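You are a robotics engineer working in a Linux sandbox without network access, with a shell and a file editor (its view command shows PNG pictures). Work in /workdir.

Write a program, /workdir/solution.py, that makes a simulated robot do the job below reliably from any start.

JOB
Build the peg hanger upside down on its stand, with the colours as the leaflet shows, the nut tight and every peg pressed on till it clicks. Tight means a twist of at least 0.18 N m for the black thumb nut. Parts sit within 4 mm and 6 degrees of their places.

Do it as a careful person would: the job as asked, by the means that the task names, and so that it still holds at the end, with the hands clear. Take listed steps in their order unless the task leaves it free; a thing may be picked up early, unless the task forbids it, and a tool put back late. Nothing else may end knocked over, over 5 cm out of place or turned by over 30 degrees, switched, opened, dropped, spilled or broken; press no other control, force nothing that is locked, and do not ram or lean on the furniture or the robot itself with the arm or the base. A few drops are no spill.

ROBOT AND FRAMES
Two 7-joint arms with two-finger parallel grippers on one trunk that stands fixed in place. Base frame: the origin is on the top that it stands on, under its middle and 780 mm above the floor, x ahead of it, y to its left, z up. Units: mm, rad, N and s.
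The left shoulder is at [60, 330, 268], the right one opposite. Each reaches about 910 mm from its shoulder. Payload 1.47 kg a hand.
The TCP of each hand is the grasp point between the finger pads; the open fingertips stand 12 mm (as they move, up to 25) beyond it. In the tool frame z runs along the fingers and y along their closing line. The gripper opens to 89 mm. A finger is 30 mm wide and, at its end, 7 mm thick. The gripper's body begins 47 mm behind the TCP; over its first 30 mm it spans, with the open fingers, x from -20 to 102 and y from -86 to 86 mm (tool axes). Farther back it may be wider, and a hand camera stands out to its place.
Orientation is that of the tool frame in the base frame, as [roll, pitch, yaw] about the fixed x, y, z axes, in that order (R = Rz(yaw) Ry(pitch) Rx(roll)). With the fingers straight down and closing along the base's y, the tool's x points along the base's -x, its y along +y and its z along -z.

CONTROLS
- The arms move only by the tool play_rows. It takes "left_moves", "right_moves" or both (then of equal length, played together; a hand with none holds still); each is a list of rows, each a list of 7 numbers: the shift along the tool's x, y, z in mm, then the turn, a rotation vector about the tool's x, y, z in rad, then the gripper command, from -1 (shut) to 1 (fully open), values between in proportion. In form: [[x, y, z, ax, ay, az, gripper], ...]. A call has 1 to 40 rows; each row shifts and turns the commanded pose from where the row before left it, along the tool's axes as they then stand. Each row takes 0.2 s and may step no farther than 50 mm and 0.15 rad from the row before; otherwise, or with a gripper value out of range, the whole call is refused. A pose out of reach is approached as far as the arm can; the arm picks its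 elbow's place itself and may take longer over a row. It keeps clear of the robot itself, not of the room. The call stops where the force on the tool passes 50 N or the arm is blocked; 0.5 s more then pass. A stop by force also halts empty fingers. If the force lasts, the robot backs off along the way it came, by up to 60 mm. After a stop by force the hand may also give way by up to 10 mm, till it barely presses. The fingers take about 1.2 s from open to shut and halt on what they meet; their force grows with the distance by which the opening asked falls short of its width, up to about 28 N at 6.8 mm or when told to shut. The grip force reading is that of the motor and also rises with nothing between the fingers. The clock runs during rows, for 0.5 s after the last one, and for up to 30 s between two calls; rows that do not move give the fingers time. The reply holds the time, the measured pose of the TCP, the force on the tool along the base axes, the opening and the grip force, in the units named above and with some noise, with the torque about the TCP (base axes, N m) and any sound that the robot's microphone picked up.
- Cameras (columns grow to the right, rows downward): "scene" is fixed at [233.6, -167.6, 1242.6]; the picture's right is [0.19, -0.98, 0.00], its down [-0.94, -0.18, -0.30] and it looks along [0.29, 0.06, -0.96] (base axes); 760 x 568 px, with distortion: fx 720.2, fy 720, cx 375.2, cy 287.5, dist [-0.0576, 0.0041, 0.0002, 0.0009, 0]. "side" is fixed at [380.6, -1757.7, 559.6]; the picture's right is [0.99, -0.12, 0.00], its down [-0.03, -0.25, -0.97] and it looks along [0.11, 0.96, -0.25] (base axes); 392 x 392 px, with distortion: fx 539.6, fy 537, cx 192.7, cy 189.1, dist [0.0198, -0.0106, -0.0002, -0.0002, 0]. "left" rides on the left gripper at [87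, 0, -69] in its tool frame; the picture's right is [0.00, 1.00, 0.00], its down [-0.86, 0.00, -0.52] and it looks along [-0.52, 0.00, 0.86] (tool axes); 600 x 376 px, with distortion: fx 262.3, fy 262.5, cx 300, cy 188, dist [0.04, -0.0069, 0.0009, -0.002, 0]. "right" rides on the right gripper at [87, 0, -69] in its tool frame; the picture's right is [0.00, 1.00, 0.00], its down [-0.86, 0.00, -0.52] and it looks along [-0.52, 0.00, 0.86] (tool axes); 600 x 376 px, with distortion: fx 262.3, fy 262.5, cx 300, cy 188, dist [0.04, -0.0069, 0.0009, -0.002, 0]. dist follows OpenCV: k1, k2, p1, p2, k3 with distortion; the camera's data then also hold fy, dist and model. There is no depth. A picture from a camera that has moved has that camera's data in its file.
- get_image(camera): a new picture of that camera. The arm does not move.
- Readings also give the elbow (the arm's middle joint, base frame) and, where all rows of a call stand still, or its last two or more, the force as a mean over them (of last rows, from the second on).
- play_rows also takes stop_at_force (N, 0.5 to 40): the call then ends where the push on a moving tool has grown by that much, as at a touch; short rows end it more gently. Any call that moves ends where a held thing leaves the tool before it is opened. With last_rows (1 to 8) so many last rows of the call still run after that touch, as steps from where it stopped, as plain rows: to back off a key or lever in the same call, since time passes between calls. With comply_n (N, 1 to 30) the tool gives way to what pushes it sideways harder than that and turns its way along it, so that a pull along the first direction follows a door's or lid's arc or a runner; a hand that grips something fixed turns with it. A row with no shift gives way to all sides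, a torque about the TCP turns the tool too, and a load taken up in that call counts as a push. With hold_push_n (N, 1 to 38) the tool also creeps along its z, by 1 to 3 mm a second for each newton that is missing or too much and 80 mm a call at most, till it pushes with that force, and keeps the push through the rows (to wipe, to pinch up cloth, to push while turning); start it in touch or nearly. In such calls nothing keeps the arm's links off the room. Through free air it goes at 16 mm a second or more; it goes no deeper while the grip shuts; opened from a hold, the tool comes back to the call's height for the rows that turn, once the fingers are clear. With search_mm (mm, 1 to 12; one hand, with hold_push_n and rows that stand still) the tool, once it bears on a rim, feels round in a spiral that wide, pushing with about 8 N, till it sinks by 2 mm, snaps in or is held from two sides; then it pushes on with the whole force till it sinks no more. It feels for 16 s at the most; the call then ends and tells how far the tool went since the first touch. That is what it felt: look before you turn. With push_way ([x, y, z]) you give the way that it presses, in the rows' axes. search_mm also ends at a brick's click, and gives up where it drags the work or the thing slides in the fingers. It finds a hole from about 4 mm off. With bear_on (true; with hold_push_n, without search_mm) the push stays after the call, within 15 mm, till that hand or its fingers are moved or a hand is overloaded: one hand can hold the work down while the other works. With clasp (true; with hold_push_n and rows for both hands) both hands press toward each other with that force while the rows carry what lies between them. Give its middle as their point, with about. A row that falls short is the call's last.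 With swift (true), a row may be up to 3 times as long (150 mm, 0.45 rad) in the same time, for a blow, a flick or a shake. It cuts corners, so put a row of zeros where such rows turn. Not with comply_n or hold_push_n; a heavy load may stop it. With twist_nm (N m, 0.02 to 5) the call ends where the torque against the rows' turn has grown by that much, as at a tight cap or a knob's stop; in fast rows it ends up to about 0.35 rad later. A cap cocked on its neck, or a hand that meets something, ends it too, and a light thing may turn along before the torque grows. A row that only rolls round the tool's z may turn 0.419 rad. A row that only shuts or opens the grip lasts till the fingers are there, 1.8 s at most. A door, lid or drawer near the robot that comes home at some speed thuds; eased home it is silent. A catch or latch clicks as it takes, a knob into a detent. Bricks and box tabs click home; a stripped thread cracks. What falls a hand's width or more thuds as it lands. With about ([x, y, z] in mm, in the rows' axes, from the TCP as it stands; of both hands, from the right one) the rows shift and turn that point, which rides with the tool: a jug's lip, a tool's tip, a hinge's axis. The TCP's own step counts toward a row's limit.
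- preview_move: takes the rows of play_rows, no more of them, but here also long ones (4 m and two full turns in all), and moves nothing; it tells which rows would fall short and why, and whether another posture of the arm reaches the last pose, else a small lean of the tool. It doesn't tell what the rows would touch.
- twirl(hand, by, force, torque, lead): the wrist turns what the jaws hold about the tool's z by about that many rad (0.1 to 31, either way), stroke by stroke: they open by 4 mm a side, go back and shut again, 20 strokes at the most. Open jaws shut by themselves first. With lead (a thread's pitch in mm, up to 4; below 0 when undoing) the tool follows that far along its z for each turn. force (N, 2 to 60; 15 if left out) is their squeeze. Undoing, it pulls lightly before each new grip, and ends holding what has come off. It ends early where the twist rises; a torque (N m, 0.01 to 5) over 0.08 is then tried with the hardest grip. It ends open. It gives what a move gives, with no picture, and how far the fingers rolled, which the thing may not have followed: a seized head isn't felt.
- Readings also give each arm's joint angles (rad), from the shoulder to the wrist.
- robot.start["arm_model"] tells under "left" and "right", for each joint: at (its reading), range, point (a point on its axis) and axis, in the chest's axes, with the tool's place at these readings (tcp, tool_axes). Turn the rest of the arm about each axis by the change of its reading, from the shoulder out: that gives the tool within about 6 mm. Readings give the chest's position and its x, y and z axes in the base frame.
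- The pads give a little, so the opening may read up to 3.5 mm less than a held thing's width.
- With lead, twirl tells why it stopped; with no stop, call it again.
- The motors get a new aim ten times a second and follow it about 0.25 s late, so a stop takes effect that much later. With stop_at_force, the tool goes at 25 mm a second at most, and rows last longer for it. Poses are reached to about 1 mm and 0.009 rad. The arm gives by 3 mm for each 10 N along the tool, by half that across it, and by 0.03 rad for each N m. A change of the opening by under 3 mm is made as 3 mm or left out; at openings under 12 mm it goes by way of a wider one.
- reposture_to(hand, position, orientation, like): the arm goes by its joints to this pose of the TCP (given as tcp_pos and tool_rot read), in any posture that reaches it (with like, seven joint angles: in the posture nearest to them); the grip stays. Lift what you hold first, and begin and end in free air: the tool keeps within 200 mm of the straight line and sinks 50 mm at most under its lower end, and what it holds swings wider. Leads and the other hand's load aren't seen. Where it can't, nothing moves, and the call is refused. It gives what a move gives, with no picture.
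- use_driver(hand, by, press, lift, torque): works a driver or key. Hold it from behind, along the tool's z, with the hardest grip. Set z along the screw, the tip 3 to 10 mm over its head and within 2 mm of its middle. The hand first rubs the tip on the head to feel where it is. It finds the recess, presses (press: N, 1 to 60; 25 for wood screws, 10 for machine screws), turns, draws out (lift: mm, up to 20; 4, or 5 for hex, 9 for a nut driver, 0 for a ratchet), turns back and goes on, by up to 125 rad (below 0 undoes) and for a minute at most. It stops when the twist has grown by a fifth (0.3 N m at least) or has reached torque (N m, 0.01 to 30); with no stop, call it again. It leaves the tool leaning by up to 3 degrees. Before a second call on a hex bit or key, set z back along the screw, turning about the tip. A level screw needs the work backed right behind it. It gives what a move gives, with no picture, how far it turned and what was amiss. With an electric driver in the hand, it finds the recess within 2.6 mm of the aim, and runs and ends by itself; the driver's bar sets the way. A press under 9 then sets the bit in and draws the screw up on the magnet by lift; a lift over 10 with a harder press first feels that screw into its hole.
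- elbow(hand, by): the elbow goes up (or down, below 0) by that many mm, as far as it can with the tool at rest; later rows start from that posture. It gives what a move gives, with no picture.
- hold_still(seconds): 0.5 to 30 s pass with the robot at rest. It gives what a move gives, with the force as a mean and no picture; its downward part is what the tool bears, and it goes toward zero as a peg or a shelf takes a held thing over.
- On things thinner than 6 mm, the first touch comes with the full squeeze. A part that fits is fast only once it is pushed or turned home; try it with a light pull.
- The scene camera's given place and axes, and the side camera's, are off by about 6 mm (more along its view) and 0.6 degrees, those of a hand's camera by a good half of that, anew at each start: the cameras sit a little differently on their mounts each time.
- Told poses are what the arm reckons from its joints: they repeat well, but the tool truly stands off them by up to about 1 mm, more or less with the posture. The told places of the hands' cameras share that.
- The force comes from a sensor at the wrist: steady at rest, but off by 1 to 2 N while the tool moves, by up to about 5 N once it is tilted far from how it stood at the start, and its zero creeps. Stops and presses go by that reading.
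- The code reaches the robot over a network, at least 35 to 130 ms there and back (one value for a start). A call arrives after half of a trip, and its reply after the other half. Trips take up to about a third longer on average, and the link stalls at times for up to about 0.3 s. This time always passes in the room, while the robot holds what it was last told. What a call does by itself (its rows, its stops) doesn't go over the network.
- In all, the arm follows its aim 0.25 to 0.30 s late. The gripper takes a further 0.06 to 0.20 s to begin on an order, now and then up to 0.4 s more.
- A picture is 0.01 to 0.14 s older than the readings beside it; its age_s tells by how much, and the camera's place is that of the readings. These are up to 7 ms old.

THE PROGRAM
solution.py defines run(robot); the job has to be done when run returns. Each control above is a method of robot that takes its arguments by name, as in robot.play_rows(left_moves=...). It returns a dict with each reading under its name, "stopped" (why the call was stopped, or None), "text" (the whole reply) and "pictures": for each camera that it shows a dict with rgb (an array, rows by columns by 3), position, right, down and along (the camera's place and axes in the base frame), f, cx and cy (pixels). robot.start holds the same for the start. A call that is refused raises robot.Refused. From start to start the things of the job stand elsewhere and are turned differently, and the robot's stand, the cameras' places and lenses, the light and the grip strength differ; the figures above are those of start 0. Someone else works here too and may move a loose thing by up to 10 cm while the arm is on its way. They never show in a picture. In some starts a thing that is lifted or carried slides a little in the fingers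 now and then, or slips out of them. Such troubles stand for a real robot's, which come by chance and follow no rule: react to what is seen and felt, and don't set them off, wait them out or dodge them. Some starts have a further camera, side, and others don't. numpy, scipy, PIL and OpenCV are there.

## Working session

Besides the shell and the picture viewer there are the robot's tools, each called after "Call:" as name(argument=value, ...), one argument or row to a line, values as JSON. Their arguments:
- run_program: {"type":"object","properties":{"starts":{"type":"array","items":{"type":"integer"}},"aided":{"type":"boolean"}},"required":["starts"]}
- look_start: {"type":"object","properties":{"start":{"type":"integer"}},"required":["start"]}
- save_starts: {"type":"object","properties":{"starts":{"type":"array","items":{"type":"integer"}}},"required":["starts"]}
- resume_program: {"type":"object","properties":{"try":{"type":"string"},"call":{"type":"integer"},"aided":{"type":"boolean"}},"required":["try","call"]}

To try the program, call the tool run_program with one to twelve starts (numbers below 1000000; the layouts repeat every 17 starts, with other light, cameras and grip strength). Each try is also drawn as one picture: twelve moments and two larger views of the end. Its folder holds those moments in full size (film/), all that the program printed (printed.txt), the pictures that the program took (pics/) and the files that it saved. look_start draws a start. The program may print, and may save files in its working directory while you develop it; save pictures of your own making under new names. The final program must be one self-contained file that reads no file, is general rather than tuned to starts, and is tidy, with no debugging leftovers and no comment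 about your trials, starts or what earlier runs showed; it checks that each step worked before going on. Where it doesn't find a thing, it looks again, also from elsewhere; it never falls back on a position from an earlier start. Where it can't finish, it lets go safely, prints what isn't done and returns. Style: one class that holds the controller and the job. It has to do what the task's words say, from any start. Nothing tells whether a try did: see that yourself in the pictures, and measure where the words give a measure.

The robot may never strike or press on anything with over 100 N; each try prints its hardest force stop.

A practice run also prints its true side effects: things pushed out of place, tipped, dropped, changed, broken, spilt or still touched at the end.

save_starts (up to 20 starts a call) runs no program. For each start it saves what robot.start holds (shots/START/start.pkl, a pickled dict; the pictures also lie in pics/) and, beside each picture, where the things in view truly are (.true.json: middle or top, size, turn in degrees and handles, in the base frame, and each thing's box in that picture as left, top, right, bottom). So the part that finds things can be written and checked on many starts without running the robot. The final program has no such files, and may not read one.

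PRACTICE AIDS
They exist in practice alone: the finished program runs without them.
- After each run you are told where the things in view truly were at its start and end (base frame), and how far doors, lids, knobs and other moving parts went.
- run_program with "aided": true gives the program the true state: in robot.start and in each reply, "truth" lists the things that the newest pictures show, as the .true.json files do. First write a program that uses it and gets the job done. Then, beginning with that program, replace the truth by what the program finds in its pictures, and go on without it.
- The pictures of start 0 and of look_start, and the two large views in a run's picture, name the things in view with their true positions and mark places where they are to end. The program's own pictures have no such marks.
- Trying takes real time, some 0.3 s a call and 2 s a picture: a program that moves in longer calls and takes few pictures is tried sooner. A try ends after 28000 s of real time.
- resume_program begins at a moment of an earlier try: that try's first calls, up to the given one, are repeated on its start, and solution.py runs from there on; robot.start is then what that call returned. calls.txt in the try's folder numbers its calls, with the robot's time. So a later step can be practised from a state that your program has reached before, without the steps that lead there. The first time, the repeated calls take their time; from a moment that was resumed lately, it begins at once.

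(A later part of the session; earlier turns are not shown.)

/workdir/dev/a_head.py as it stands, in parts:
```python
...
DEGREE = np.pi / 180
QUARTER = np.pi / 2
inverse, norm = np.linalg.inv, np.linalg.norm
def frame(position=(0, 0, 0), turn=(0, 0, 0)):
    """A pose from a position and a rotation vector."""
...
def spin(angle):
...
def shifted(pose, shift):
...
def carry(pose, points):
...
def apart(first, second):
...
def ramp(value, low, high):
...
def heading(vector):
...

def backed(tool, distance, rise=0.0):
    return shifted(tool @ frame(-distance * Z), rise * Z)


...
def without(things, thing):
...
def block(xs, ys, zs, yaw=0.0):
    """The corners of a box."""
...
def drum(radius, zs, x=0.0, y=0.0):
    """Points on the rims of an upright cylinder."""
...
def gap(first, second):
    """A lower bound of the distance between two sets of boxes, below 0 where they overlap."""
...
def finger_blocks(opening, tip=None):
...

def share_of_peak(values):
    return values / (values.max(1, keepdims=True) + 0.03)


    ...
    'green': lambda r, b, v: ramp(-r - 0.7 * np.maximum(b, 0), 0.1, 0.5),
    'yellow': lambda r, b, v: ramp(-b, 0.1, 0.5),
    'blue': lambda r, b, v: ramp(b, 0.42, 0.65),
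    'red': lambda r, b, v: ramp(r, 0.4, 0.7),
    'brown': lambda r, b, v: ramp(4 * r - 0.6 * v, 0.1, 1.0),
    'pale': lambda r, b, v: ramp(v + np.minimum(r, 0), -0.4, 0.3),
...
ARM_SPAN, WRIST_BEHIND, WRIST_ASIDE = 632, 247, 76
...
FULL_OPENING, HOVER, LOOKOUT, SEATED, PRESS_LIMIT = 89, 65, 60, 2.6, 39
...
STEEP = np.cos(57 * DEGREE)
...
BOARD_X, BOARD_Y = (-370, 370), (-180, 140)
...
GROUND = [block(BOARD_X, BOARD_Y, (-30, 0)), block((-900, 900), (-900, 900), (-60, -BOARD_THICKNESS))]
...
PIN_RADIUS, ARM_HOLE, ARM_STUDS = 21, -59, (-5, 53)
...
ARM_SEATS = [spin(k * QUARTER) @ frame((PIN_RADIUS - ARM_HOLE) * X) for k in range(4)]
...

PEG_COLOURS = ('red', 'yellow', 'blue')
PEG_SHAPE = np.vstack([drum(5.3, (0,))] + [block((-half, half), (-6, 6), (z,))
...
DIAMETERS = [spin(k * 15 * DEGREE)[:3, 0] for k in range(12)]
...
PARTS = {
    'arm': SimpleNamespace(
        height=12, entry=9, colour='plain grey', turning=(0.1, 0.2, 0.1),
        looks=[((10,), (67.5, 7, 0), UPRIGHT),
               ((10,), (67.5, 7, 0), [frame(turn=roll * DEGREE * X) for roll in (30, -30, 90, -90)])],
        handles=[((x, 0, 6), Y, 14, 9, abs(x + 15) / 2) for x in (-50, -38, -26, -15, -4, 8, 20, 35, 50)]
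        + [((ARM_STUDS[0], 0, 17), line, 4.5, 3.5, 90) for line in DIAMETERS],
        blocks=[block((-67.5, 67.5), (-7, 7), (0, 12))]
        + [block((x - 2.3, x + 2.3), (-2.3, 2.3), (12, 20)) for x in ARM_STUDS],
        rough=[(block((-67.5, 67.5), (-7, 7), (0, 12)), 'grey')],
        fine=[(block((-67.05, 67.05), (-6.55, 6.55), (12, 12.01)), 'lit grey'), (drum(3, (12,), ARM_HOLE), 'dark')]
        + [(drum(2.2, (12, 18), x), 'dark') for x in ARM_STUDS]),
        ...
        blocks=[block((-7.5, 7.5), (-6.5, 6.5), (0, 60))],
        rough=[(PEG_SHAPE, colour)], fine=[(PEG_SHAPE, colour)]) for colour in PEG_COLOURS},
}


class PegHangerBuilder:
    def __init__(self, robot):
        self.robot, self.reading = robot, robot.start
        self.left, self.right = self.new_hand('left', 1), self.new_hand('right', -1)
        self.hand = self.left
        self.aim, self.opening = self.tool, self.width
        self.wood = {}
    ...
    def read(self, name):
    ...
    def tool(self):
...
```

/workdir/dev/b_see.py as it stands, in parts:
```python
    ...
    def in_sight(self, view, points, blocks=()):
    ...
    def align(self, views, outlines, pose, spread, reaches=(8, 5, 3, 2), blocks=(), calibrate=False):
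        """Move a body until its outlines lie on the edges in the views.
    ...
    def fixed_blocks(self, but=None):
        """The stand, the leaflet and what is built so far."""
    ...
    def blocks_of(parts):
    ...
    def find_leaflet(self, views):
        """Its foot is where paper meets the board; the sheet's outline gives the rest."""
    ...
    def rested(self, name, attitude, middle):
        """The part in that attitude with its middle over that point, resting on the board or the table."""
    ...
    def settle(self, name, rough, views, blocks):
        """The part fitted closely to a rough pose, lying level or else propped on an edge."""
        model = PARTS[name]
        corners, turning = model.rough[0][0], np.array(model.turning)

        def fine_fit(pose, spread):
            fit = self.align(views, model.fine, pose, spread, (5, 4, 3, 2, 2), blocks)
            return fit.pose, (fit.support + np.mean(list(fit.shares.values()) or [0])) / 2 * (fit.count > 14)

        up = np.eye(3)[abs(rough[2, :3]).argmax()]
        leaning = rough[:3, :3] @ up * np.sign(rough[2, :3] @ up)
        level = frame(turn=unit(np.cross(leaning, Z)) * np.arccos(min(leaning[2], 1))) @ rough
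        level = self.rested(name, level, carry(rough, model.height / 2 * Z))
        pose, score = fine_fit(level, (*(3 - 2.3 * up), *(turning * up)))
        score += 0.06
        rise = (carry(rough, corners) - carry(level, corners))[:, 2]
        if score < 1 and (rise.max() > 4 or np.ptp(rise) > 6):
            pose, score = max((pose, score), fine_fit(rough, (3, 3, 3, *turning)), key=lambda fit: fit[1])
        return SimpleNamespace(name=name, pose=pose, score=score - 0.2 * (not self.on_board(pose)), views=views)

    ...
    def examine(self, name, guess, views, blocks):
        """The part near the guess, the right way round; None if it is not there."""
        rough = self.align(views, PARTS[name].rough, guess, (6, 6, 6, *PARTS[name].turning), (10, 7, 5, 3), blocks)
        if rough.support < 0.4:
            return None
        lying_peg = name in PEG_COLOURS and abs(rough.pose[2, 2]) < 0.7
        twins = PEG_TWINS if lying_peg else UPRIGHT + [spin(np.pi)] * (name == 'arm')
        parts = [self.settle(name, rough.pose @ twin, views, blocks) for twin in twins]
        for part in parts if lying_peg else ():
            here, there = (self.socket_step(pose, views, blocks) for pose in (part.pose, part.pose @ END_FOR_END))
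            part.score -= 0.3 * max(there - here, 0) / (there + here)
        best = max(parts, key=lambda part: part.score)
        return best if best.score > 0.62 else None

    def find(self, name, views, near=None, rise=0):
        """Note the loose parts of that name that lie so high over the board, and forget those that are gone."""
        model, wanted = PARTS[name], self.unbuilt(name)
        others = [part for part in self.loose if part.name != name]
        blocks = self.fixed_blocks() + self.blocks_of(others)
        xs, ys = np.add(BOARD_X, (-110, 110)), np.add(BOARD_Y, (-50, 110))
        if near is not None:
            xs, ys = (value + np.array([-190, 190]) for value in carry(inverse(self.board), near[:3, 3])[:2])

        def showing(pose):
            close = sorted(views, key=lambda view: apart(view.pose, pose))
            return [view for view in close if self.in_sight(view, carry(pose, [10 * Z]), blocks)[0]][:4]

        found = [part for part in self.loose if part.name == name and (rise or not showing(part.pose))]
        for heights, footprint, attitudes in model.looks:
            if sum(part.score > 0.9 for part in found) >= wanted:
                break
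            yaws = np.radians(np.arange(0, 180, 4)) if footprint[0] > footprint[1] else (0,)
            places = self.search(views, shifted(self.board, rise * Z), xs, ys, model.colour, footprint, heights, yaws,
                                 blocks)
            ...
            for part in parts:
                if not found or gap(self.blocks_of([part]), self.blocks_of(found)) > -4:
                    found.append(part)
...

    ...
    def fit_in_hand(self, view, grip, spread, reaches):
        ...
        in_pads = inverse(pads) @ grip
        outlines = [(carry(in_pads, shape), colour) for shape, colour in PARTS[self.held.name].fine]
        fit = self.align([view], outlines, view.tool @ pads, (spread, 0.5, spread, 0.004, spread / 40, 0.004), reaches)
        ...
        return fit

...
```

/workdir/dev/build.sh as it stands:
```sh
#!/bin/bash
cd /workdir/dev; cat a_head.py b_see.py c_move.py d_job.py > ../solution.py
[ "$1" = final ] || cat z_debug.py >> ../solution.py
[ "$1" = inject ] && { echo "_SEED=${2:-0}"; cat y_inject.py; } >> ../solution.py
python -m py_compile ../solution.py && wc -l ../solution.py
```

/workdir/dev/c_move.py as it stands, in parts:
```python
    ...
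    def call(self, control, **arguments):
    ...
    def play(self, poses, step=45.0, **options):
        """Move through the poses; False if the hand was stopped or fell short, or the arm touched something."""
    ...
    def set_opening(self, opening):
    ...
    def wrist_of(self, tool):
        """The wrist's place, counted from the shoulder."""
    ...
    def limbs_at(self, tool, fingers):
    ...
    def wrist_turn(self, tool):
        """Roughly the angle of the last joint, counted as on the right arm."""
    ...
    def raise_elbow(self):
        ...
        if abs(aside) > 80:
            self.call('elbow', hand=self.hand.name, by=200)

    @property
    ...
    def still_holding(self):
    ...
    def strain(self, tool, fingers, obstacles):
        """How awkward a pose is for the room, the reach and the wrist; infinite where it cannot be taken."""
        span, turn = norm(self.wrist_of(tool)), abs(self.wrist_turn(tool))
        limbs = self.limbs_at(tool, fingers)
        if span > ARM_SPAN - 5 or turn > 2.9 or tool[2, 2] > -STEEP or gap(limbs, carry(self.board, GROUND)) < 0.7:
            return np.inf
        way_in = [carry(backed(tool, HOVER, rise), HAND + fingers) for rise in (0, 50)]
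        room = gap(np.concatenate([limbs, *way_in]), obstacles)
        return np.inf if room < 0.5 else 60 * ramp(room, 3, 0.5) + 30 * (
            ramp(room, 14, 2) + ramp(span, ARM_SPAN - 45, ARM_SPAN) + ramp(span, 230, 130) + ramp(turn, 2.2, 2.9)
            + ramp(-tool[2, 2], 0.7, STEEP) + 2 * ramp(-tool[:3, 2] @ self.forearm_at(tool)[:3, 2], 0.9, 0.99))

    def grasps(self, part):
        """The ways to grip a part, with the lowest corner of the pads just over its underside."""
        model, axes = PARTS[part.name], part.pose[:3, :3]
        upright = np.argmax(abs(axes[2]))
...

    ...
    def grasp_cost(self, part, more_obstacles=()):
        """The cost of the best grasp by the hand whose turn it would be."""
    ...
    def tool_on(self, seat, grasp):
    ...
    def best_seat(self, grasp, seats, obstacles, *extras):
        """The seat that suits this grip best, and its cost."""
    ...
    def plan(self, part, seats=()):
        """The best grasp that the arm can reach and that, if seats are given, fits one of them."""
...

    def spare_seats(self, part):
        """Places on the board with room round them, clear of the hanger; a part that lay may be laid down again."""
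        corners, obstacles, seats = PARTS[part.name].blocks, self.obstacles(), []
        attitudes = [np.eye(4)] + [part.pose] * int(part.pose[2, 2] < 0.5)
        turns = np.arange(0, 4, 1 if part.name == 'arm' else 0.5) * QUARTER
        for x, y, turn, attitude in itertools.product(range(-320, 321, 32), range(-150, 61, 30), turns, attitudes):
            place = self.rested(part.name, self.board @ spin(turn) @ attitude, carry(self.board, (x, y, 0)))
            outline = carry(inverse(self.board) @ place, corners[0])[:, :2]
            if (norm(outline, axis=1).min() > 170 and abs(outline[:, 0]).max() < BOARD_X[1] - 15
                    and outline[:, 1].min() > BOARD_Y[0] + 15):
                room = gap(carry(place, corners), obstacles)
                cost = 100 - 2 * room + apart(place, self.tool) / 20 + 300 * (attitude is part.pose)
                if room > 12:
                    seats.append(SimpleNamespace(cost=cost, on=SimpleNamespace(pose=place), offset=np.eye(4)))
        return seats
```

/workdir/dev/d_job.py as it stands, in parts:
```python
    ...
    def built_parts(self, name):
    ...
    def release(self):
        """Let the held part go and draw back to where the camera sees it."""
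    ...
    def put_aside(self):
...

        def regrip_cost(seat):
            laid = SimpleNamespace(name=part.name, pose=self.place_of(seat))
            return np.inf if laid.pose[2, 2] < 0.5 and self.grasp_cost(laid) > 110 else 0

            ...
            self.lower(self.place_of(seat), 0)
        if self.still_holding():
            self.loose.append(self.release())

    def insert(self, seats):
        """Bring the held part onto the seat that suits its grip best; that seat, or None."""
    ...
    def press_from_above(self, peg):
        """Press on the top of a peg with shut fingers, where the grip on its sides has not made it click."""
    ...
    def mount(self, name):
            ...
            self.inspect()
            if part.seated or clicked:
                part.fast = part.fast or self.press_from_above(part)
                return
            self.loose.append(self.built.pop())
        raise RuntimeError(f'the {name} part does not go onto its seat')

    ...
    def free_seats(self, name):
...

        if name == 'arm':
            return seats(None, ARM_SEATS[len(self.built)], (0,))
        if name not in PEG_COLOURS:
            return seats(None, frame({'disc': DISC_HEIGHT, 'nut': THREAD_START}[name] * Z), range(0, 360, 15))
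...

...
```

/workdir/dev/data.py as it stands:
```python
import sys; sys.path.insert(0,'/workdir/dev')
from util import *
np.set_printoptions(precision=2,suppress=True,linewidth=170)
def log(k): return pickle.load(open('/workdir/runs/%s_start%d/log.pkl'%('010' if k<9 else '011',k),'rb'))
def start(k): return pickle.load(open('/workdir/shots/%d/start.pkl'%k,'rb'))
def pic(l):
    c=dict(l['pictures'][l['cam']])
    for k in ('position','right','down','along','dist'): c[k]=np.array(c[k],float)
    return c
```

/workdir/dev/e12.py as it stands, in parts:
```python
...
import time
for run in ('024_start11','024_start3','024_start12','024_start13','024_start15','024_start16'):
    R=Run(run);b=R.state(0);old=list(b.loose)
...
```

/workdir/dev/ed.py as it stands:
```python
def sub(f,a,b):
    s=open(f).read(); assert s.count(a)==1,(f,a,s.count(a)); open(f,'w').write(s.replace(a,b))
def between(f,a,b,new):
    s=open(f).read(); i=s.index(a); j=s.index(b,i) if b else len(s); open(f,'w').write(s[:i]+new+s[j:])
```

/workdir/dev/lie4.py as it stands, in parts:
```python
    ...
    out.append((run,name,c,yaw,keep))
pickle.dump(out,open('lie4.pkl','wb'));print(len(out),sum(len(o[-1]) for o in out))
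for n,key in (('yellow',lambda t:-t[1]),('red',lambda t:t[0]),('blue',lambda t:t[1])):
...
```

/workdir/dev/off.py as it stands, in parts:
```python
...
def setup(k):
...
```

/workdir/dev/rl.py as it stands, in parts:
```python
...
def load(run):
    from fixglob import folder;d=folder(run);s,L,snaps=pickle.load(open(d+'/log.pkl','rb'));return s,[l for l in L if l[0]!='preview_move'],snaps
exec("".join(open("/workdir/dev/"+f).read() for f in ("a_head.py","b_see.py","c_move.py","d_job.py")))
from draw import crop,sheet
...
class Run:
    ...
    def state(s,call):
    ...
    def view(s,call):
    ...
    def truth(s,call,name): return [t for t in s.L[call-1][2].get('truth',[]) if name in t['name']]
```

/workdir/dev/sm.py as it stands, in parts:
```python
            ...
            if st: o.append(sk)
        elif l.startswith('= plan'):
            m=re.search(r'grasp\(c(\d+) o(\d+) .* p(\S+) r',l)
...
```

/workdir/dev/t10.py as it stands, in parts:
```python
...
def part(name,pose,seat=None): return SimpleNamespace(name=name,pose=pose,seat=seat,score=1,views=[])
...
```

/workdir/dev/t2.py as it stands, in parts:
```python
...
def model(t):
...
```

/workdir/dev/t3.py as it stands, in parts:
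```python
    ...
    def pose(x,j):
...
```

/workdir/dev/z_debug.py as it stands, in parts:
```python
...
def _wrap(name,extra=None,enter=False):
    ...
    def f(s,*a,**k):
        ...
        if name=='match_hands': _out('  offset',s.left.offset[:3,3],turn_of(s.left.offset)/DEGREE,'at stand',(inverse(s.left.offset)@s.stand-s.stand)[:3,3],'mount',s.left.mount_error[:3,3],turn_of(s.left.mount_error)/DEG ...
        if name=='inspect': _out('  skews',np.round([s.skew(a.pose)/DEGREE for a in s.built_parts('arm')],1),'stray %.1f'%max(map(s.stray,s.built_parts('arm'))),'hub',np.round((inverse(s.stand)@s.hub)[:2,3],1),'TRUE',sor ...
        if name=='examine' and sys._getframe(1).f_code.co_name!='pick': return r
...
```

```bash
cd /workdir/dev; python - <<'E'
from ed import sub
sub('sm.py',"elif l.startswith('= plan'):","elif l.startswith('= plan '):")
sub('a_head.py',"""    'yellow': lambda r, b, v: ramp(-b, 0.1, 0.5),
    'blue': lambda r, b, v: ramp(b, 0.42, 0.65),
    'red': lambda r, b, v: ramp(r, 0.4, 0.7),
""","""    'yellow': lambda r, b, v: or_glaring(ramp(-b, 0.1, 0.5), ramp(np.hypot(r + 0.16, 0.45 * b + 0.04), 0.14, 0.07), v),
    'blue': lambda r, b, v: or_glaring(ramp(b, 0.42, 0.65), ramp(b - r, 0.58, 0.7), v - 0.05),
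    'red': lambda r, b, v: or_glaring(ramp(r, 0.4, 0.7), ramp(r, 0.03, 0.13) * ramp(b, 0.13, 0.25), v + 0.38),
""")
sub('a_head.py',"def share_of_peak(",'''def or_glaring(plain, washed_out, brightness):
    """A colour counts also where the lamp's glare has made it pale."""
    return np.minimum(plain + washed_out * ramp(brightness, -0.1, 0.1), 1)


def share_of_peak(''')
E
cat > e14.py <<'E'
from rl import *
import pickle,collections
out=pickle.load(open('lie4.pkl','rb'));Rs={};st=collections.Counter();bad=[]
for r,name,c,yaw,calls in out:
    R=Rs.get(r) or Rs.setdefault(r,Run(r));c=np.array(c)
    for k in calls:
        b=R.state(k); v=R.view(k); b.loose=[]; b.needed[name]=len(b.built_parts(name))+5; b.find(name,[v],frame(c))
        ps=sorted(b.loose,key=lambda p:norm(carry(p.pose,30*Z)[:2]-c[:2]))
        if not ps or norm(carry(ps[0].pose,30*Z)[:2]-c[:2])>30: res='none'
        else:
            p=ps[0];res='up' if p.pose[2,2]>.7 else 'roll' if (abs(p.pose[2,0])>.7)!=(c[2]>15.5) else 'ok%.1f'%p.score
        st[res]+=1
        if res[:2]!='ok': bad.append('%s:%d:%s:%s'%(r[2:3]+r[9:],k,name[0],res))
print(sorted(st.items()),*bad)
E
python e14.py; python det.py 025_start5 273 280 '= plan_slide|#|= find' | cut -c1-170; python det.py 025_start12 316 323 '= sits red' | cut -c1-200
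python - <<'E'
import sys;sys.path.insert(0,'/workdir/dev')
from rl import *
o=[]
for run in ('025_start15','025_start16','025_start9','025_start5'):
    R=Run(run);b=R.state(0);b.hand=b.right
    for l in R.L:
        if l[0]=='play_rows' and 'right_moves' in l[1]:
            b.reading=l[2];w=b.wrist_of(b.tool);o.append((norm(w),norm(w[:2]),b.read('joint angles')[3],b.read('joint angles')[1],'reach' in l[2]['text']))
o=np.array(sorted(set(tuple(np.round(x,1)) for x in o)));print(o[:60:5].T)
E
```

```text
[('ok0.7', 1), ('ok0.8', 3), ('ok0.9', 6), ('ok1.0', 53), ('ok1.1', 38), ('roll', 11)] 55:292:r:roll 415:332:y:roll 415:386:y:roll 415:455:y:roll 416:608:y:roll 412:452:b:roll 412:467:b:roll 412:470:b:roll 412:538:b:roll 33:451:y:roll 33:468:y:roll
274 74 play_ t740 l [540.8, 402.3, 409.4] F [-0.4, -1.0, -0.1] w 88.8 j 0.2 0.1 -0.4 1.4 0.0 1.6 -0.0
274 plan_slide redP(540.0 2.7 8.4 y25.3)s1.06 -> slide(c10 T(537.1 4.3 96.8 y150.0 p25 r-0) [19.13 46.19  0.  ]) 
275 75 play_ t750 r [558.3, -8.9, 165.2] F [1.2, -0.3, -0.7] w 0.0 j 0.2 0.7 0.4 1.3 0.1 1.4 -2.2
276 76 play_ t754 r [537.9, 4.2, 106.8] F [1.1, -0.4, -0.5] w 0.0 j 0.2 0.7 0.3 1.4 0.2 1.3 -2.2
277 77 play_ t756 r [538.1, 4.8, 96.8] F [1.0, -0.3, 0.3] w 0.0 j 0.2 0.7 0.3 1.4 0.2 1.2 -2.2 stopped in row 9 (right hand): touch
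278 78 play_ t759 r [556.9, 51.0, 95.6] F [1.0, -0.3, -0.6] w 0.0 j 0.3 0.9 0.3 1.2 0.1 1.3 -2.1
279 79 play_ t762 r [580.1, 37.6, 164.8] F [1.2, -0.3, -0.5] w 0.0 j 0.3 0.9 0.3 0.9 0.1 1.6 -2.1
280 80 play_ t767 r [520.1, -4.0, 195.6] F [0.6, -0.1, -0.9] w 88.8 j 0.6 0.2 0.0 1.9 -0.0 0.8 0.0
280 find red -> None redP(535.1 13.6 14.4 y156.8 t90.0)s1.06 TRUE [547.0, 43.0, 15.0] y-24.0 t91 d[0.  1.8 0.6]
317 sits redP(493.1 -35.9 120.3 y45.0 t1.2)s0.87 -> False fit(P(493.1 -35.9 120.3 y45.0 t1.2) 0.96 n90)TRUE [491.0, -37.0, 154.0] y45.0 t0 d[-2.5 -1.6  3.7]
321 sits redP(491.9 -37.5 123.5 y45.5)s0.87 -> True fit(P(491.9 -37.5 122.9 y45.5 t0.1) 0.86 n175)TRUE [491.0, -37.0, 154.0] y45.0 t0 d[-0.9  0.5  0.5]
[[ 97.5  98.1 104.3 105.4 124.1 135.5 142.5 144.3 145.7 147.2 150.5 162.1]
 [ 93.1  93.8  76.1 105.1 108.8 109.9 141.2 143.6 141.  146.4 145.2 113.9]
 [  3.2   3.2   3.2   3.2   3.2   3.1   3.    3.    3.    3.    3.    3.1]
 [ -1.2  -1.2  -2.   -1.   -1.   -1.   -0.3  -0.4  -0.7  -0.3  -0.7  -1.3]
 [  1.    1.    1.    0.    0.    0.    0.    0.    0.    0.    0.    0. ]]
```

```bash
cd /workdir/dev; cat > /tmp/p2.py <<'E'
import sys; sys.path.insert(0,'/workdir/dev')
from ed import sub,between
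A,B,C,D=['/workdir/dev/%s.py'%f for f in('a_head','b_see','c_move','d_job')]
sub(A,"PEG_COLOURS = (","""ARM_BODY = block((-67.5, 67.5), (-7, 7), (0, 12))
ARM_ON_ITS_SIDE = [(ARM_BODY, 'grey')] + [(drum(2.2, (13, 19.5), x), 'grey') for x in ARM_STUDS]
# An arm that is set down on a long edge with this much heel falls onto its underside.
HEEL = 40 * DEGREE

PEG_COLOURS = (""")
sub(A,"""        + [((ARM_STUDS[0], 0, 17), line, 4.5, 3.5, 90) for line in DIAMETERS],
        blocks=[block((-67.5, 67.5), (-7, 7), (0, 12))]
        + [block((x - 2.3, x + 2.3), (-2.3, 2.3), (12, 20)) for x in ARM_STUDS],
        rough=[(block((-67.5, 67.5), (-7, 7), (0, 12)), 'grey')],
""","""        + [((ARM_STUDS[0], 0, 17), line, 4.5, 3.5, 90) for line in DIAMETERS]
        + [((x, 0, 6), Z, 12, -2.5, abs(x) / 2) for x in (-52, -38, -26, 17, 24, 31)],
        blocks=[ARM_BODY] + [block((x - 2.3, x + 2.3), (-2.3, 2.3), (12, 20)) for x in ARM_STUDS],
        rough=[(ARM_BODY, 'grey')],
""")
sub(B,"""        corners, turning = model.rough[0][0], np.array(model.turning)

        def fine_fit(pose, spread):
            fit = self.align(views, model.fine, pose,""","""        corners, turning = model.rough[0][0], np.array(model.turning)
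        outlines = ARM_ON_ITS_SIDE if name == 'arm' and lies(rough) else model.fine

        def fine_fit(pose, spread):
            fit = self.align(views, outlines, pose,""")
sub(B,"name in PEG_COLOURS and abs(rough.pose[2, 2]) < 0.7","name in PEG_COLOURS and lies(rough.pose)")
sub(A,"def backed(",'''def lies(pose):
    """Whether a part lies on its side."""
    return abs(pose[2, 2]) < 0.6


def backed(''')
sub(B,"if not found or gap(self.blocks_of([part]), self.blocks_of(found)) > -4:","if gap(self.blocks_of([part]), self.blocks_of(found + self.built)) > -4:")
sub(C,"""        span, turn = norm(self.wrist_of(tool)), abs(self.wrist_turn(tool))
        limbs = self.limbs_at(tool, fingers)
        if span > ARM_SPAN - 5 or turn > 2.9 or tool[2, 2] > -STEEP or gap(limbs, carry(self.board, GROUND)) < 0.7:
            return np.inf
""","""        span, turn = norm(self.wrist_of(tool)), abs(self.wrist_turn(tool))
        folded = min(span, norm(self.wrist_of(backed(tool, HOVER))))
        if span > ARM_SPAN - 5 or folded < 135 or turn > 2.9 or tool[2, 2] > -STEEP:
            return np.inf
        limbs = self.limbs_at(tool, fingers)
        if gap(limbs, carry(self.board, GROUND)) < 0.7:
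            return np.inf
""")
sub(C,"ramp(span, 230, 130)","ramp(folded, 230, 135)")
between(C,"    def spare_seats(",None,'''    def spare_seats(self, part):
        """Places on the board with room round them, clear of the hanger.

        A part that lay is stood up, or else laid down again; an arm is heeled over, with room for the lower finger.
        """
        corners, obstacles, seats = PARTS[part.name].blocks, self.obstacles(), []
        attitudes, lift = [np.eye(4)], 0
        if lies(part.pose) and part.name == 'arm':
            attitudes, lift = [frame(turn=HEEL * np.sign(part.pose[2, 1]) * X)], 4.5
        elif lies(part.pose):
            attitudes.append(part.pose)
        turns = np.arange(0, 4, 1 if part.name == 'arm' and not lift else 0.5) * QUARTER
        for x, y, turn, attitude in itertools.product(range(-320, 321, 32), range(-150, 61, 30), turns, attitudes):
            place = self.rested(part.name, self.board @ spin(turn) @ attitude, carry(self.board, (x, y, 0)))
            outline = carry(inverse(self.board) @ place, corners[0])[:, :2]
            if (norm(outline, axis=1).min() > 170 and abs(outline[:, 0]).max() < BOARD_X[1] - 15
                    and outline[:, 1].min() > BOARD_Y[0] + 15):
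                room = gap(carry(place, corners), obstacles)
                cost = 100 - 2 * room + apart(place, self.tool) / 20 + 300 * lies(place)
                if room > 12:
                    on = SimpleNamespace(pose=shifted(place, lift * Z))
                    seats.append(SimpleNamespace(cost=cost, on=on, offset=np.eye(4)))
        return seats
''')
sub(D,"laid.pose[2, 2] < 0.5 and","lies(laid.pose) and")
sub(D,"""        if self.still_holding():
            self.loose.append(self.release())
""",'''        if self.still_holding() and part.name == 'arm' and lies(part.pose):
            self.let_fall_flat()
        elif self.held:
            self.loose.append(self.release())

    def let_fall_flat(self):
        """Draw the fingers out from under an arm that stands heeled on its edge."""
        self.held, self.aim = None, self.tool
        self.set_opening(self.width + 6)
        self.play([backed(self.aim, 20, 2)], 3)
        self.play([backed(self.aim, 20, 40)], 15)
''')
sub(D,"""            if part.seated or clicked:
                part.fast = part.fast or self.press_from_above(part)
                return
            self.loose.append(self.built.pop())
""","""            strays = [other for other in (self.built if name == 'arm' else [part]) if not (other.seated or clicked)]
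            if not strays:
                part.fast = part.fast or self.press_from_above(part)
                return
            for other in strays:
                self.built = without(self.built, other)
                self.loose.append(other)
""")
sub(D,"""            return seats(None, ARM_SEATS[len(self.built)], (0,))
""","""            free = [offset for offset in ARM_SEATS if all(apart(offset, arm.seat.offset) > 1 for arm in self.built)]
            return seats(None, free[0], (0,))
""")
sub(C,"""            self.call('elbow', hand=self.hand.name, by=200)
""","""            self.call('elbow', hand=self.hand.name, by=200)
""")
E
python /tmp/p2.py; cat > e15.py <<'E'
from rl import *
import collections
for run in ('025_start13','025_start15','024_start13'):
    R=Run(run);st=collections.Counter();seen=[];o=[]
    for c in R.pics:
        tt=[t for t in R.truth(c,'hanger arm') if 70<t['tilt']<110 and t['centre'][2]<20]
        if not tt or R.L[c-1][1]['camera']=='scene': continue
        b=R.state(c);v=R.view(c);t=tt[0];ce=np.array(t['centre'])
        if b.width<18 or norm(v.pose[:3,3]-ce)>330 or any(apart(v.pose,p)<25 for p in seen) or not b.in_sight(v,ce[None],b.fixed_blocks())[0]: continue
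        seen.append(v.pose);b.loose=[];b.needed['arm']=8;b.find('arm',[v],frame(ce))
        ps=[p for p in b.loose if norm(carry(p.pose,10*Z)[:2]-ce[:2])<40]
        o.append('%d:%s'%(c,'none' if not ps else '%.2f/y%.0f/r%.0f/d%.0f'%(ps[0].score,heading(ps[0].pose[:,0])/DEGREE,np.arctan2(*ps[0].pose[2,1:3])/DEGREE,norm(carry(ps[0].pose,10*Z)-ce))))
    print(run,t['centre'],t['yaw'],*o[:26])
    if ps:
        p=ps[0]
        for h in (b.right,b.left):
            b.hand=h;g=b.plan(p);print(h.name,g and (g.cost,g.opening))
E
python e15.py
```

```text
025_start13 [548.0, 61.0, 16.0] -173.0 74:0.99/y-173/r90/d1 76:0.98/y-173/r90/d1 78:0.70/y-173/r90/d1 103:0.94/y-173/r90/d1 105:0.93/y-173/r90/d1 107:0.95/y-174/r90/d1 171:0.90/y-173/r90/d1 228:0.89/y-173/r90/d2
right (np.float64(133.0000000000285), 26)
left (np.float64(133.0000000000285), 26)
025_start15 [439.0, -175.0, 16.0] 137.0 92:0.95/y137/r-90/d1 118:0.93/y137/r-90/d1 181:0.92/y137/r-90/d1 185:0.85/y137/r-90/d1 187:0.89/y137/r-90/d0 189:0.89/y138/r-90/d2 259:0.94/y137/r-90/d1 261:0.92/y137/r-90/d1 301:0.64/y-43/r23/d5 328:0.93/y137/r-77/d1 360:0.82/y138/r-90/d1 526:none 626:0.88/y137/r-90/d1 633:1.00/y137/r-90/d1
right (np.float64(127.38054692220675), 11.5)
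left (np.float64(121.77578710408108), 18.5)
024_start13 [513.0, 37.0, 16.0] 150.0 67:0.93/y150/r90/d1 90:0.95/y150/r-90/d8
right None
left None
```

```bash
cd /workdir/dev; cat > /tmp/p3.py <<'E'
import sys; sys.path.insert(0,'/workdir/dev')
from ed import sub,between
A,B,C,D=['/workdir/dev/%s.py'%f for f in('a_head','b_see','c_move','d_job')]
sub(A,"""ARM_ON_ITS_SIDE = [(ARM_BODY, 'grey')] + [(drum(2.2, (13, 19.5), x), 'grey') for x in ARM_STUDS]
""","")
sub(A,"""
        + [((x, 0, 6), Z, 12, -2.5, abs(x) / 2) for x in (-52, -38, -26, 17, 24, 31)],""",",")
sub(A,"""for colour in PEG_COLOURS},
}
""",'''for colour in PEG_COLOURS},
}
ARM_ON_ITS_SIDE = SimpleNamespace(**{
    **vars(PARTS['arm']), 'handles': [((x, 0, 6), Z, 12, -2.5, abs(x) / 2) for x in (-52, -38, -26, 17, 24, 31)],
    'fine': [(ARM_BODY, 'grey')] + [(drum(2.2, (13, 19.5), x), 'grey') for x in ARM_STUDS]})


def model_of(name, pose):
    return ARM_ON_ITS_SIDE if name == 'arm' and lies(pose) else PARTS[name]
''')
sub(B,"""        model = PARTS[name]
        corners, turning = model.rough[0][0], np.array(model.turning)
        outlines = ARM_ON_ITS_SIDE if name == 'arm' and lies(rough) else model.fine
""","""        model = model_of(name, rough)
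        corners, turning = model.rough[0][0], np.array(model.turning)
""")
sub(B,"self.align(views, outlines, pose, spread, (5, 4, 3, 2, 2), blocks)","self.align(views, model.fine, pose, spread, (5, 4, 3, 2, 2), blocks)")
sub(B,"for shape, colour in PARTS[self.held.name].fine]","for shape, colour in model_of(self.held.name, self.held.pose).fine]")
sub(C,"model, axes = PARTS[part.name], part.pose[:3, :3]","model, axes = model_of(part.name, part.pose), part.pose[:3, :3]")
E
python /tmp/p3.py; cat > t11.py <<'E'
from off import *
import sys
for s in range(17):
    try: b,V,T,g,ok=setup(s)
    except Exception as e: print(s,'no data');continue
    b.find_leaflet(V[:11]);b.robot.preview_move=lambda **k:{'text':''}
    for n in PARTS: b.needed.setdefault(n,4 if n in('yellow','blue') else 1); b.find(n,V[:11])
    b.hand=b.right
    o=' '.join('%s%.0f'%(p.name[0],b.grasp_cost(p)) for p in b.loose if p.name not in PEG_COLOURS)
    print(s,len(b.loose),'min %.2f'%min(p.score for p in b.loose),o,end=' | ')
# side-lying arm: heeled seat exists?
p=SimpleNamespace(name='arm',pose=b.rested('arm',spin(0.4)@frame(turn=QUARTER*X),carry(b.board,(-200,-80,0))));b.loose=[]
g=b.plan(p);p.grip=g.grip;p.width=g.width;s,c=b.best_seat(p,b.spare_seats(p),b.obstacles())
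t=b.tool_on(s,p);print('\n',g.cost,c,t[:3,3],t[:3,2],carry(inverse(b.board)@t,np.vstack(finger_blocks(12))).min(0)[2])
E
timeout 560 python t11.py
```

```text
0 15 min 0.73 a28 a21 a35 a45 d40 n23 | 1 15 min 0.95 a32 a18 a42 a33 d11 n0 | 2 15 min 0.90 a11 a53 a6 a52 d13 n5 | 3 15 min 0.76 a13 a0 a118 a42 d27 n14 | 4 15 min 0.88 a31 a62 a0 a42 d5 n0 | 5 15 min 0.91 a15 a18 a21 a45 d5 n8 | 6 15 min 0.71 a24 a15 a0 a35 d6 n78 | 7 15 min 0.67 a20 a0 a41 a31 d12 n5 | 8 15 min 0.89 a21 a13 a18 a0 d1 n0 | 9 15 min 0.88 a5 a5 a0 a28 d9 n27 | 10 15 min 0.89 a15 a20 a32 a44 d9 n14 | 11 15 min 0.88 a21 a5 a33 a41 d3 n0 | 12 15 min 0.88 a17 a30 a28 a57 d5 n0 | 13 15 min 0.69 a10 a22 a26 a28 d2 n0 | 14 15 min 0.88 a14 a21 a26 a45 d18 n0 | 15 15 min 0.88 a39 a13 a16 a43 d0 n0 | 16 15 min 0.88 a12 a15 a15 a37 d19 n0 | 
 143.5 28.731099968740374 [ 416.43 -275.35   40.87] [-0.77  0.   -0.64] 6.7441711901892845
```

```bash
cd /workdir/dev; ./build.sh inject 0
```

```text
1703 ../solution.py
```

Call:
run_program(
  starts=[12,13,15,16,5,9],
  aided=true,
)

```text
start 12: the program ran to its end; ended at 1735 s after 824 calls; force stops 0; side effects: none; picture: runs/026_start12/film.png
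truly, at the start (base frame, mm): grey hanger arm middle [445.0, -113.0, 19.0], turned 164.0 degrees; grey hanger arm middle [291.0, -184.0, 19.0], turned 45.0 degrees; grey hanger arm middle [326.0, -220.0, 19.0], turned 45.0 degrees; grey hanger arm middle [299.0, -325.0, 19.0], turned -152.0 degrees; green clamp disc middle [367.0, -374.0, 13.0], turned -12.0 degrees; black thumb nut middle [524.0, -198.0, 16.0], turned -67.0 degrees; yellow swivel peg middle [689.0, 32.0, 39.0], turned 45.0 degrees; yellow swivel peg middle [732.0, 74.0, 39.0], turned 44.0 degrees; yellow swivel peg middle [774.0, 117.0, 39.0], turned 45.0 degrees; yellow swivel peg middle [640.0, 82.0, 39.0], turned 45.0 degrees; blue swivel peg middle [682.0, 124.0, 39.0], turned 45.0 degrees; blue swivel peg middle [725.0, 166.0, 39.0], turned 44.0 degrees; blue swivel peg middle [590.0, 132.0, 39.0], turned 45.0 degrees; blue swivel peg middle [633.0, 174.0, 39.0], turned 45.0 degrees; red swivel peg middle [676.0, 216.0, 39.0], turned 45.0 degrees; spray nozzle middle [404.0, 641.0, 199.0], turned to 90.0 degrees (shut 0.0, open 90.0)
truly, at the end (base frame, mm): grey hanger arm middle [411.0, -36.0, 99.0], turned 179.0 degrees; grey hanger arm middle [571.0, -40.0, 99.0], turned -2.0 degrees; grey hanger arm middle [488.0, -117.0, 99.0], turned -92.0 degrees; grey hanger arm middle [493.0, 42.0, 99.0], turned 88.0 degrees; green clamp disc middle [491.0, -37.0, 105.0], turned 64.0 degrees; black thumb nut middle [490.0, -37.0, 115.0], turned 78.0 degrees; yellow swivel peg middle [416.0, -36.0, 131.0], turned -1.0 degrees; yellow swivel peg middle [488.0, -112.0, 131.0], turned -95.0 degrees; yellow swivel peg middle [566.0, -40.0, 131.0], turned -1.0 degrees; yellow swivel peg middle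 [493.0, 37.0, 131.0], turned 89.0 degrees; blue swivel peg middle [494.0, 95.0, 131.0], turned 90.0 degrees; blue swivel peg middle [358.0, -35.0, 131.0], turned -1.0 degrees; blue swivel peg middle [487.0, -170.0, 131.0], turned -94.0 degrees; blue swivel peg middle [624.0, -43.0, 131.0], turned -93.0 degrees; red swivel peg middle [490.0, -37.0, 154.0], turned 45.0 degrees; purple spray bottle middle [419.0, 590.0, 81.0], turned -73.0 degrees
truly, parts that move: spray nozzle turns from 0 (shut) to 90 (open) degrees: 90 at the start, 90 to 90 on the way, 90 at the end
The blue part slipped out of the fingers.
The blue part slipped out of the fingers.
Not done: arms not lined up.
calls 771 pics 155 time 1735.0 cpu 78

start 13: the program ran to its end; ended at 876 s after 375 calls; force stops 0; side effects: none; picture: runs/026_start13/film.png
truly, at the start (base frame, mm): grey hanger arm middle [463.0, -214.0, 19.0], turned -57.0 degrees; grey hanger arm middle [378.0, -105.0, 19.0], turned -131.0 degrees; grey hanger arm middle [326.0, -220.0, 19.0], turned 45.0 degrees; grey hanger arm middle [324.0, -366.0, 19.0], turned -58.0 degrees; green clamp disc middle [556.0, -127.0, 13.0], turned 144.0 degrees; black thumb nut middle [562.0, -232.0, 12.0], turned -178.0 degrees; yellow swivel peg middle [689.0, 32.0, 39.0], turned 45.0 degrees; yellow swivel peg middle [732.0, 74.0, 39.0], turned 44.0 degrees; yellow swivel peg middle [774.0, 117.0, 39.0], turned 45.0 degrees; yellow swivel peg middle [640.0, 82.0, 39.0], turned 45.0 degrees; blue swivel peg middle [682.0, 124.0, 39.0], turned 45.0 degrees; blue swivel peg middle [725.0, 166.0, 39.0], turned 44.0 degrees; blue swivel peg middle [590.0, 132.0, 39.0], turned 45.0 degrees; blue swivel peg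 middle [633.0, 174.0, 39.0], turned 45.0 degrees; red swivel peg middle [676.0, 216.0, 39.0], turned 45.0 degrees; spray nozzle middle [404.0, 641.0, 199.0], turned to 90.0 degrees (shut 0.0, open 90.0)
truly, at the end (base frame, mm): grey hanger arm middle [420.0, 7.0, 27.0], turned 25.0 degrees; grey hanger arm middle [411.0, -39.0, 99.0], turned -178.0 degrees; grey hanger arm middle [488.0, -117.0, 99.0], turned -92.0 degrees; grey hanger arm middle [571.0, -41.0, 99.0], turned -3.0 degrees; green clamp disc middle [556.0, -127.0, 13.0], turned 144.0 degrees; black thumb nut middle [562.0, -232.0, 12.0], turned -178.0 degrees; yellow swivel peg middle [689.0, 32.0, 39.0], turned 45.0 degrees; yellow swivel peg middle [732.0, 74.0, 39.0], turned 44.0 degrees; yellow swivel peg middle [774.0, 117.0, 39.0], turned 45.0 degrees; yellow swivel peg middle [640.0, 82.0, 39.0], turned 45.0 degrees; blue swivel peg middle [682.0, 124.0, 39.0], turned 45.0 degrees; blue swivel peg middle [725.0, 166.0, 39.0], turned 44.0 degrees; blue swivel peg middle [590.0, 132.0, 39.0], turned 45.0 degrees; blue swivel peg middle [633.0, 174.0, 39.0], turned 45.0 degrees; red swivel peg middle [676.0, 216.0, 39.0], turned 45.0 degrees; spray head middle [418.0, 593.0, 111.0], turned -73.0 degrees
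truly, parts that move: spray nozzle turns from 0 (shut) to 90 (open) degrees: 90 at the start, 90 to 90 on the way, 90 at the end
The arm part slipped out of the fingers.
Stopped: the arm part could not be picked up.
Not done: 1 x arm not mounted, 1 x disc not mounted, 1 x nut not mounted, 1 x red not mounted, 4 x yellow not mounted, 4 x blue not mounted, nut not tight, arms not lined up.
calls 323 pics 87 time 876.4 cpu 250

start 15: the program ran to its end; ended at 1307 s after 735 calls; force stops 0; side effects: none; picture: runs/026_start15/film.png
truly, at the start (base frame, mm): grey hanger arm middle [256.0, -149.0, 19.0], turned 45.0 degrees; grey hanger arm middle [280.0, -227.0, 19.0], turned -132.0 degrees; grey hanger arm middle [417.0, -101.0, 19.0], turned 160.0 degrees; grey hanger arm middle [320.0, -281.0, 19.0], turned -133.0 degrees; green clamp disc middle [592.0, -176.0, 13.0], turned 88.0 degrees; black thumb nut middle [497.0, -244.0, 16.0], turned 62.0 degrees; yellow swivel peg middle [689.0, 32.0, 39.0], turned 45.0 degrees; yellow swivel peg middle [732.0, 74.0, 39.0], turned 45.0 degrees; yellow swivel peg middle [774.0, 117.0, 39.0], turned 45.0 degrees; yellow swivel peg middle [640.0, 82.0, 39.0], turned 45.0 degrees; blue swivel peg middle [682.0, 124.0, 39.0], turned 45.0 degrees; blue swivel peg middle [725.0, 166.0, 39.0], turned 44.0 degrees; blue swivel peg middle [590.0, 132.0, 39.0], turned 45.0 degrees; blue swivel peg middle [633.0, 174.0, 39.0], turned 45.0 degrees; red swivel peg middle [676.0, 216.0, 39.0], turned 45.0 degrees; spray nozzle middle [404.0, 641.0, 199.0], turned to 90.0 degrees (shut 0.0, open 90.0)
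truly, at the end (base frame, mm): grey hanger arm middle [571.0, -41.0, 99.0], turned -3.0 degrees; grey hanger arm middle [411.0, -34.0, 99.0], turned 178.0 degrees; grey hanger arm middle [488.0, -118.0, 99.0], turned -93.0 degrees; grey hanger arm middle [495.0, 43.0, 99.0], turned 87.0 degrees; green clamp disc middle [491.0, -37.0, 105.0], turned -77.0 degrees; black thumb nut middle [491.0, -37.0, 115.0], turned 93.0 degrees; yellow swivel peg middle [581.0, -19.0, 39.0], turned 28.0 degrees; yellow swivel peg middle [566.0, -41.0, 131.0], turned -1.0 degrees; yellow swivel peg middle [416.0, -34.0, 131.0], turned -2.0 degrees; yellow swivel peg middle [495.0, 38.0, 131.0], turned 87.0 degrees; blue swivel peg middle [682.0, 124.0, 39.0], turned 45.0 degrees; blue swivel peg middle [725.0, 166.0, 39.0], turned 44.0 degrees; blue swivel peg middle [591.0, 131.0, 39.0], turned 45.0 degrees; blue swivel peg middle [633.0, 174.0, 39.0], turned 45.0 degrees; red swivel peg middle [491.0, -37.0, 154.0], turned 44.0 degrees; spray head middle [418.0, 593.0, 111.0], turned -73.0 degrees
truly, parts that move: spray nozzle turns from 0 (shut) to 90 (open) degrees: 90 at the start, 90 to 90 on the way, 90 at the end
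The arm part slipped out of the fingers.
The yellow part slipped out of the fingers.
The yellow part slipped out of the fingers.
The yellow part slipped out of the fingers.
The yellow part slipped out of the fingers.
Stopped: the yellow part could not be picked up.
Not done: 1 x yellow not mounted, 4 x blue not mounted, arms not lined up.
calls 572 pics 121 time 1307.0 cpu 114

start 16: the program ran to its end; ended at 1194 s after 540 calls; force stops 17, the hardest at 79 N; side effects: hanger hub tipped; picture: runs/026_start16/film.png
truly, at the start (base frame, mm): grey hanger arm middle [431.0, -208.0, 19.0], turned -125.0 degrees; grey hanger arm middle [340.0, -147.0, 19.0], turned -127.0 degrees; grey hanger arm middle [326.0, -220.0, 19.0], turned 45.0 degrees; grey hanger arm middle [334.0, -360.0, 19.0], turned -47.0 degrees; green clamp disc middle [543.0, -133.0, 13.0], turned -172.0 degrees; black thumb nut middle [519.0, -217.0, 16.0], turned -31.0 degrees; yellow swivel peg middle [689.0, 32.0, 39.0], turned 45.0 degrees; yellow swivel peg middle [732.0, 74.0, 39.0], turned 44.0 degrees; yellow swivel peg middle [774.0, 117.0, 39.0], turned 45.0 degrees; yellow swivel peg middle [640.0, 82.0, 39.0], turned 45.0 degrees; blue swivel peg middle [682.0, 124.0, 39.0], turned 45.0 degrees; blue swivel peg middle [725.0, 166.0, 39.0], turned 44.0 degrees; blue swivel peg middle [591.0, 132.0, 39.0], turned 45.0 degrees; blue swivel peg middle [633.0, 174.0, 39.0], turned 45.0 degrees; red swivel peg middle [676.0, 216.0, 39.0], turned 45.0 degrees; spray nozzle middle [404.0, 641.0, 199.0], turned to 90.0 degrees (shut 0.0, open 90.0)
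truly, at the end (base frame, mm): grey hanger arm middle [238.0, -161.0, 113.0], turned 99.0 degrees; grey hanger arm middle [179.0, -217.0, 47.0], turned 167.0 degrees; grey hanger arm middle [320.0, -246.0, 114.0], turned -12.0 degrees; grey hanger arm middle [260.0, -303.0, 47.0], turned -80.0 degrees; green clamp disc middle [247.0, -234.0, 85.0], turned -8.0 degrees; black thumb nut middle [241.0, -239.0, 92.0], turned 113.0 degrees; yellow swivel peg middle [260.0, -232.0, 15.0], turned -149.0 degrees; yellow swivel peg middle [168.0, -232.0, 74.0], turned -13.0 degrees; yellow swivel peg middle [245.0, -313.0, 74.0], turned -80.0 degrees; yellow swivel peg middle [224.0, -180.0, 136.0], turned 100.0 degrees; blue swivel peg middle [613.0, 74.0, 39.0], turned 41.0 degrees; blue swivel peg middle [658.0, 113.0, 39.0], turned 40.0 degrees; blue swivel peg middle [522.0, 88.0, 39.0], turned 41.0 degrees; blue swivel peg middle [568.0, 128.0, 39.0], turned 41.0 degrees; red swivel peg middle [224.0, -256.0, 122.0], turned 41.0 degrees; spray head middle [418.0, 593.0, 111.0], turned -73.0 degrees
truly, parts that move: spray nozzle turns from 0 (shut) to 90 (open) degrees: 90 at the start, 90 to 90 on the way, 90 at the end
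The disc part slipped out of the fingers.
The yellow part slipped out of the fingers.
Stopped: the yellow part could not be picked up.
Not done: 1 x yellow not mounted, 4 x blue not mounted, arms not lined up.
calls 501 pics 89 time 1194.1 cpu 50

start 5: the program ran to its end; ended at 1426 s after 672 calls; force stops 0; side effects: none; picture: runs/026_start5/film.png
truly, at the start (base frame, mm): grey hanger arm middle [256.0, -149.0, 19.0], turned 45.0 degrees; grey hanger arm middle [555.0, -156.0, 19.0], turned 19.0 degrees; grey hanger arm middle [262.0, -240.0, 19.0], turned -127.0 degrees; grey hanger arm middle [379.0, -215.0, 19.0], turned -158.0 degrees; green clamp disc middle [380.0, -392.0, 13.0], turned -82.0 degrees; black thumb nut middle [344.0, -115.0, 16.0], turned 28.0 degrees; yellow swivel peg middle [689.0, 32.0, 39.0], turned 45.0 degrees; yellow swivel peg middle [732.0, 74.0, 39.0], turned 44.0 degrees; yellow swivel peg middle [774.0, 117.0, 39.0], turned 45.0 degrees; yellow swivel peg middle [640.0, 82.0, 39.0], turned 45.0 degrees; blue swivel peg middle [682.0, 124.0, 39.0], turned 45.0 degrees; blue swivel peg middle [725.0, 166.0, 39.0], turned 44.0 degrees; blue swivel peg middle [590.0, 132.0, 39.0], turned 45.0 degrees; blue swivel peg middle [633.0, 174.0, 39.0], turned 45.0 degrees; red swivel peg middle [676.0, 216.0, 39.0], turned 45.0 degrees; spray nozzle middle [404.0, 641.0, 199.0], turned to 90.0 degrees (shut 0.0, open 90.0)
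truly, at the end (base frame, mm): grey hanger arm middle [571.0, -39.0, 99.0], turned 0.0 degrees; grey hanger arm middle [490.0, -117.0, 99.0], turned -90.0 degrees; grey hanger arm middle [411.0, -38.0, 99.0], turned 179.0 degrees; grey hanger arm middle [491.0, 42.0, 99.0], turned 90.0 degrees; green clamp disc middle [490.0, -38.0, 105.0], turned 143.0 degrees; black thumb nut middle [490.0, -38.0, 115.0], turned 68.0 degrees; yellow swivel peg middle [491.0, 37.0, 131.0], turned 90.0 degrees; yellow swivel peg middle [416.0, -38.0, 131.0], turned -1.0 degrees; yellow swivel peg middle [490.0, -112.0, 131.0], turned -91.0 degrees; yellow swivel peg middle [565.0, -39.0, 131.0], turned -179.0 degrees; blue swivel peg middle [623.0, -39.0, 131.0], turned 178.0 degrees; blue swivel peg middle [489.0, -170.0, 131.0], turned -91.0 degrees; blue swivel peg middle [358.0, -37.0, 131.0], turned 179.0 degrees; blue swivel peg middle [491.0, 95.0, 131.0], turned 91.0 degrees; red swivel peg middle [490.0, -38.0, 154.0], turned 44.0 degrees; spray head middle [418.0, 593.0, 111.0], turned -73.0 degrees
truly, parts that move: spray nozzle turns from 0 (shut) to 90 (open) degrees: 90 at the start, 90 to 90 on the way, 90 at the end
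The disc part slipped out of the fingers.
The red part slipped out of the fingers.
The yellow part slipped out of the fingers.
The blue part slipped out of the fingers.
The peg hanger is built.
calls 627 pics 119 time 1426.3 cpu 52

start 9: the program ran to its end; ended at 1655 s after 803 calls; force stops 0; side effects: none; picture: runs/026_start9/film.png
truly, at the start (base frame, mm): grey hanger arm middle [410.0, -307.0, 19.0], turned 88.0 degrees; grey hanger arm middle [403.0, -131.0, 19.0], turned -63.0 degrees; grey hanger arm middle [247.0, -303.0, 19.0], turned -62.0 degrees; grey hanger arm middle [546.0, -200.0, 19.0], turned -156.0 degrees; green clamp disc middle [327.0, -204.0, 13.0], turned -30.0 degrees; black thumb nut middle [265.0, -245.0, 16.0], turned -135.0 degrees; yellow swivel peg middle [689.0, 32.0, 39.0], turned 45.0 degrees; yellow swivel peg middle [732.0, 74.0, 39.0], turned 44.0 degrees; yellow swivel peg middle [774.0, 117.0, 39.0], turned 45.0 degrees; yellow swivel peg middle [640.0, 82.0, 39.0], turned 45.0 degrees; blue swivel peg middle [682.0, 124.0, 39.0], turned 45.0 degrees; blue swivel peg middle [725.0, 166.0, 39.0], turned 44.0 degrees; blue swivel peg middle [590.0, 132.0, 39.0], turned 45.0 degrees; blue swivel peg middle [633.0, 174.0, 39.0], turned 45.0 degrees; red swivel peg middle [676.0, 216.0, 39.0], turned 45.0 degrees; leaflet middle [334.0, 101.0, 138.0], turned 48.0 degrees
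truly, at the end (base frame, mm): grey hanger arm middle [410.0, -39.0, 99.0], turned -180.0 degrees; grey hanger arm middle [492.0, -118.0, 99.0], turned -88.0 degrees; grey hanger arm middle [569.0, -37.0, 99.0], turned 1.0 degrees; grey hanger arm middle [488.0, 42.0, 99.0], turned 91.0 degrees; green clamp disc middle [489.0, -37.0, 105.0], turned 23.0 degrees; black thumb nut middle [490.0, -38.0, 115.0], turned -21.0 degrees; yellow swivel peg middle [415.0, -38.0, 131.0], turned -1.0 degrees; yellow swivel peg middle [492.0, -113.0, 131.0], turned -89.0 degrees; yellow swivel peg middle [564.0, -37.0, 131.0], turned 2.0 degrees; yellow swivel peg middle [488.0, 37.0, 131.0], turned 91.0 degrees; blue swivel peg middle [487.0, 95.0, 131.0], turned 92.0 degrees; blue swivel peg middle [494.0, -171.0, 131.0], turned -89.0 degrees; blue swivel peg middle [357.0, -39.0, 131.0], turned -1.0 degrees; blue swivel peg middle [622.0, -36.0, 131.0], turned -178.0 degrees; red swivel peg middle [490.0, -38.0, 154.0], turned 46.0 degrees; purple spray bottle middle [419.0, 590.0, 81.0], turned -73.0 degrees
The yellow part slipped out of the fingers.
The blue part slipped out of the fingers.
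The blue part slipped out of the fingers.
Not done: arms not lined up.
calls 747 pics 140 time 1655.3 cpu 66
```

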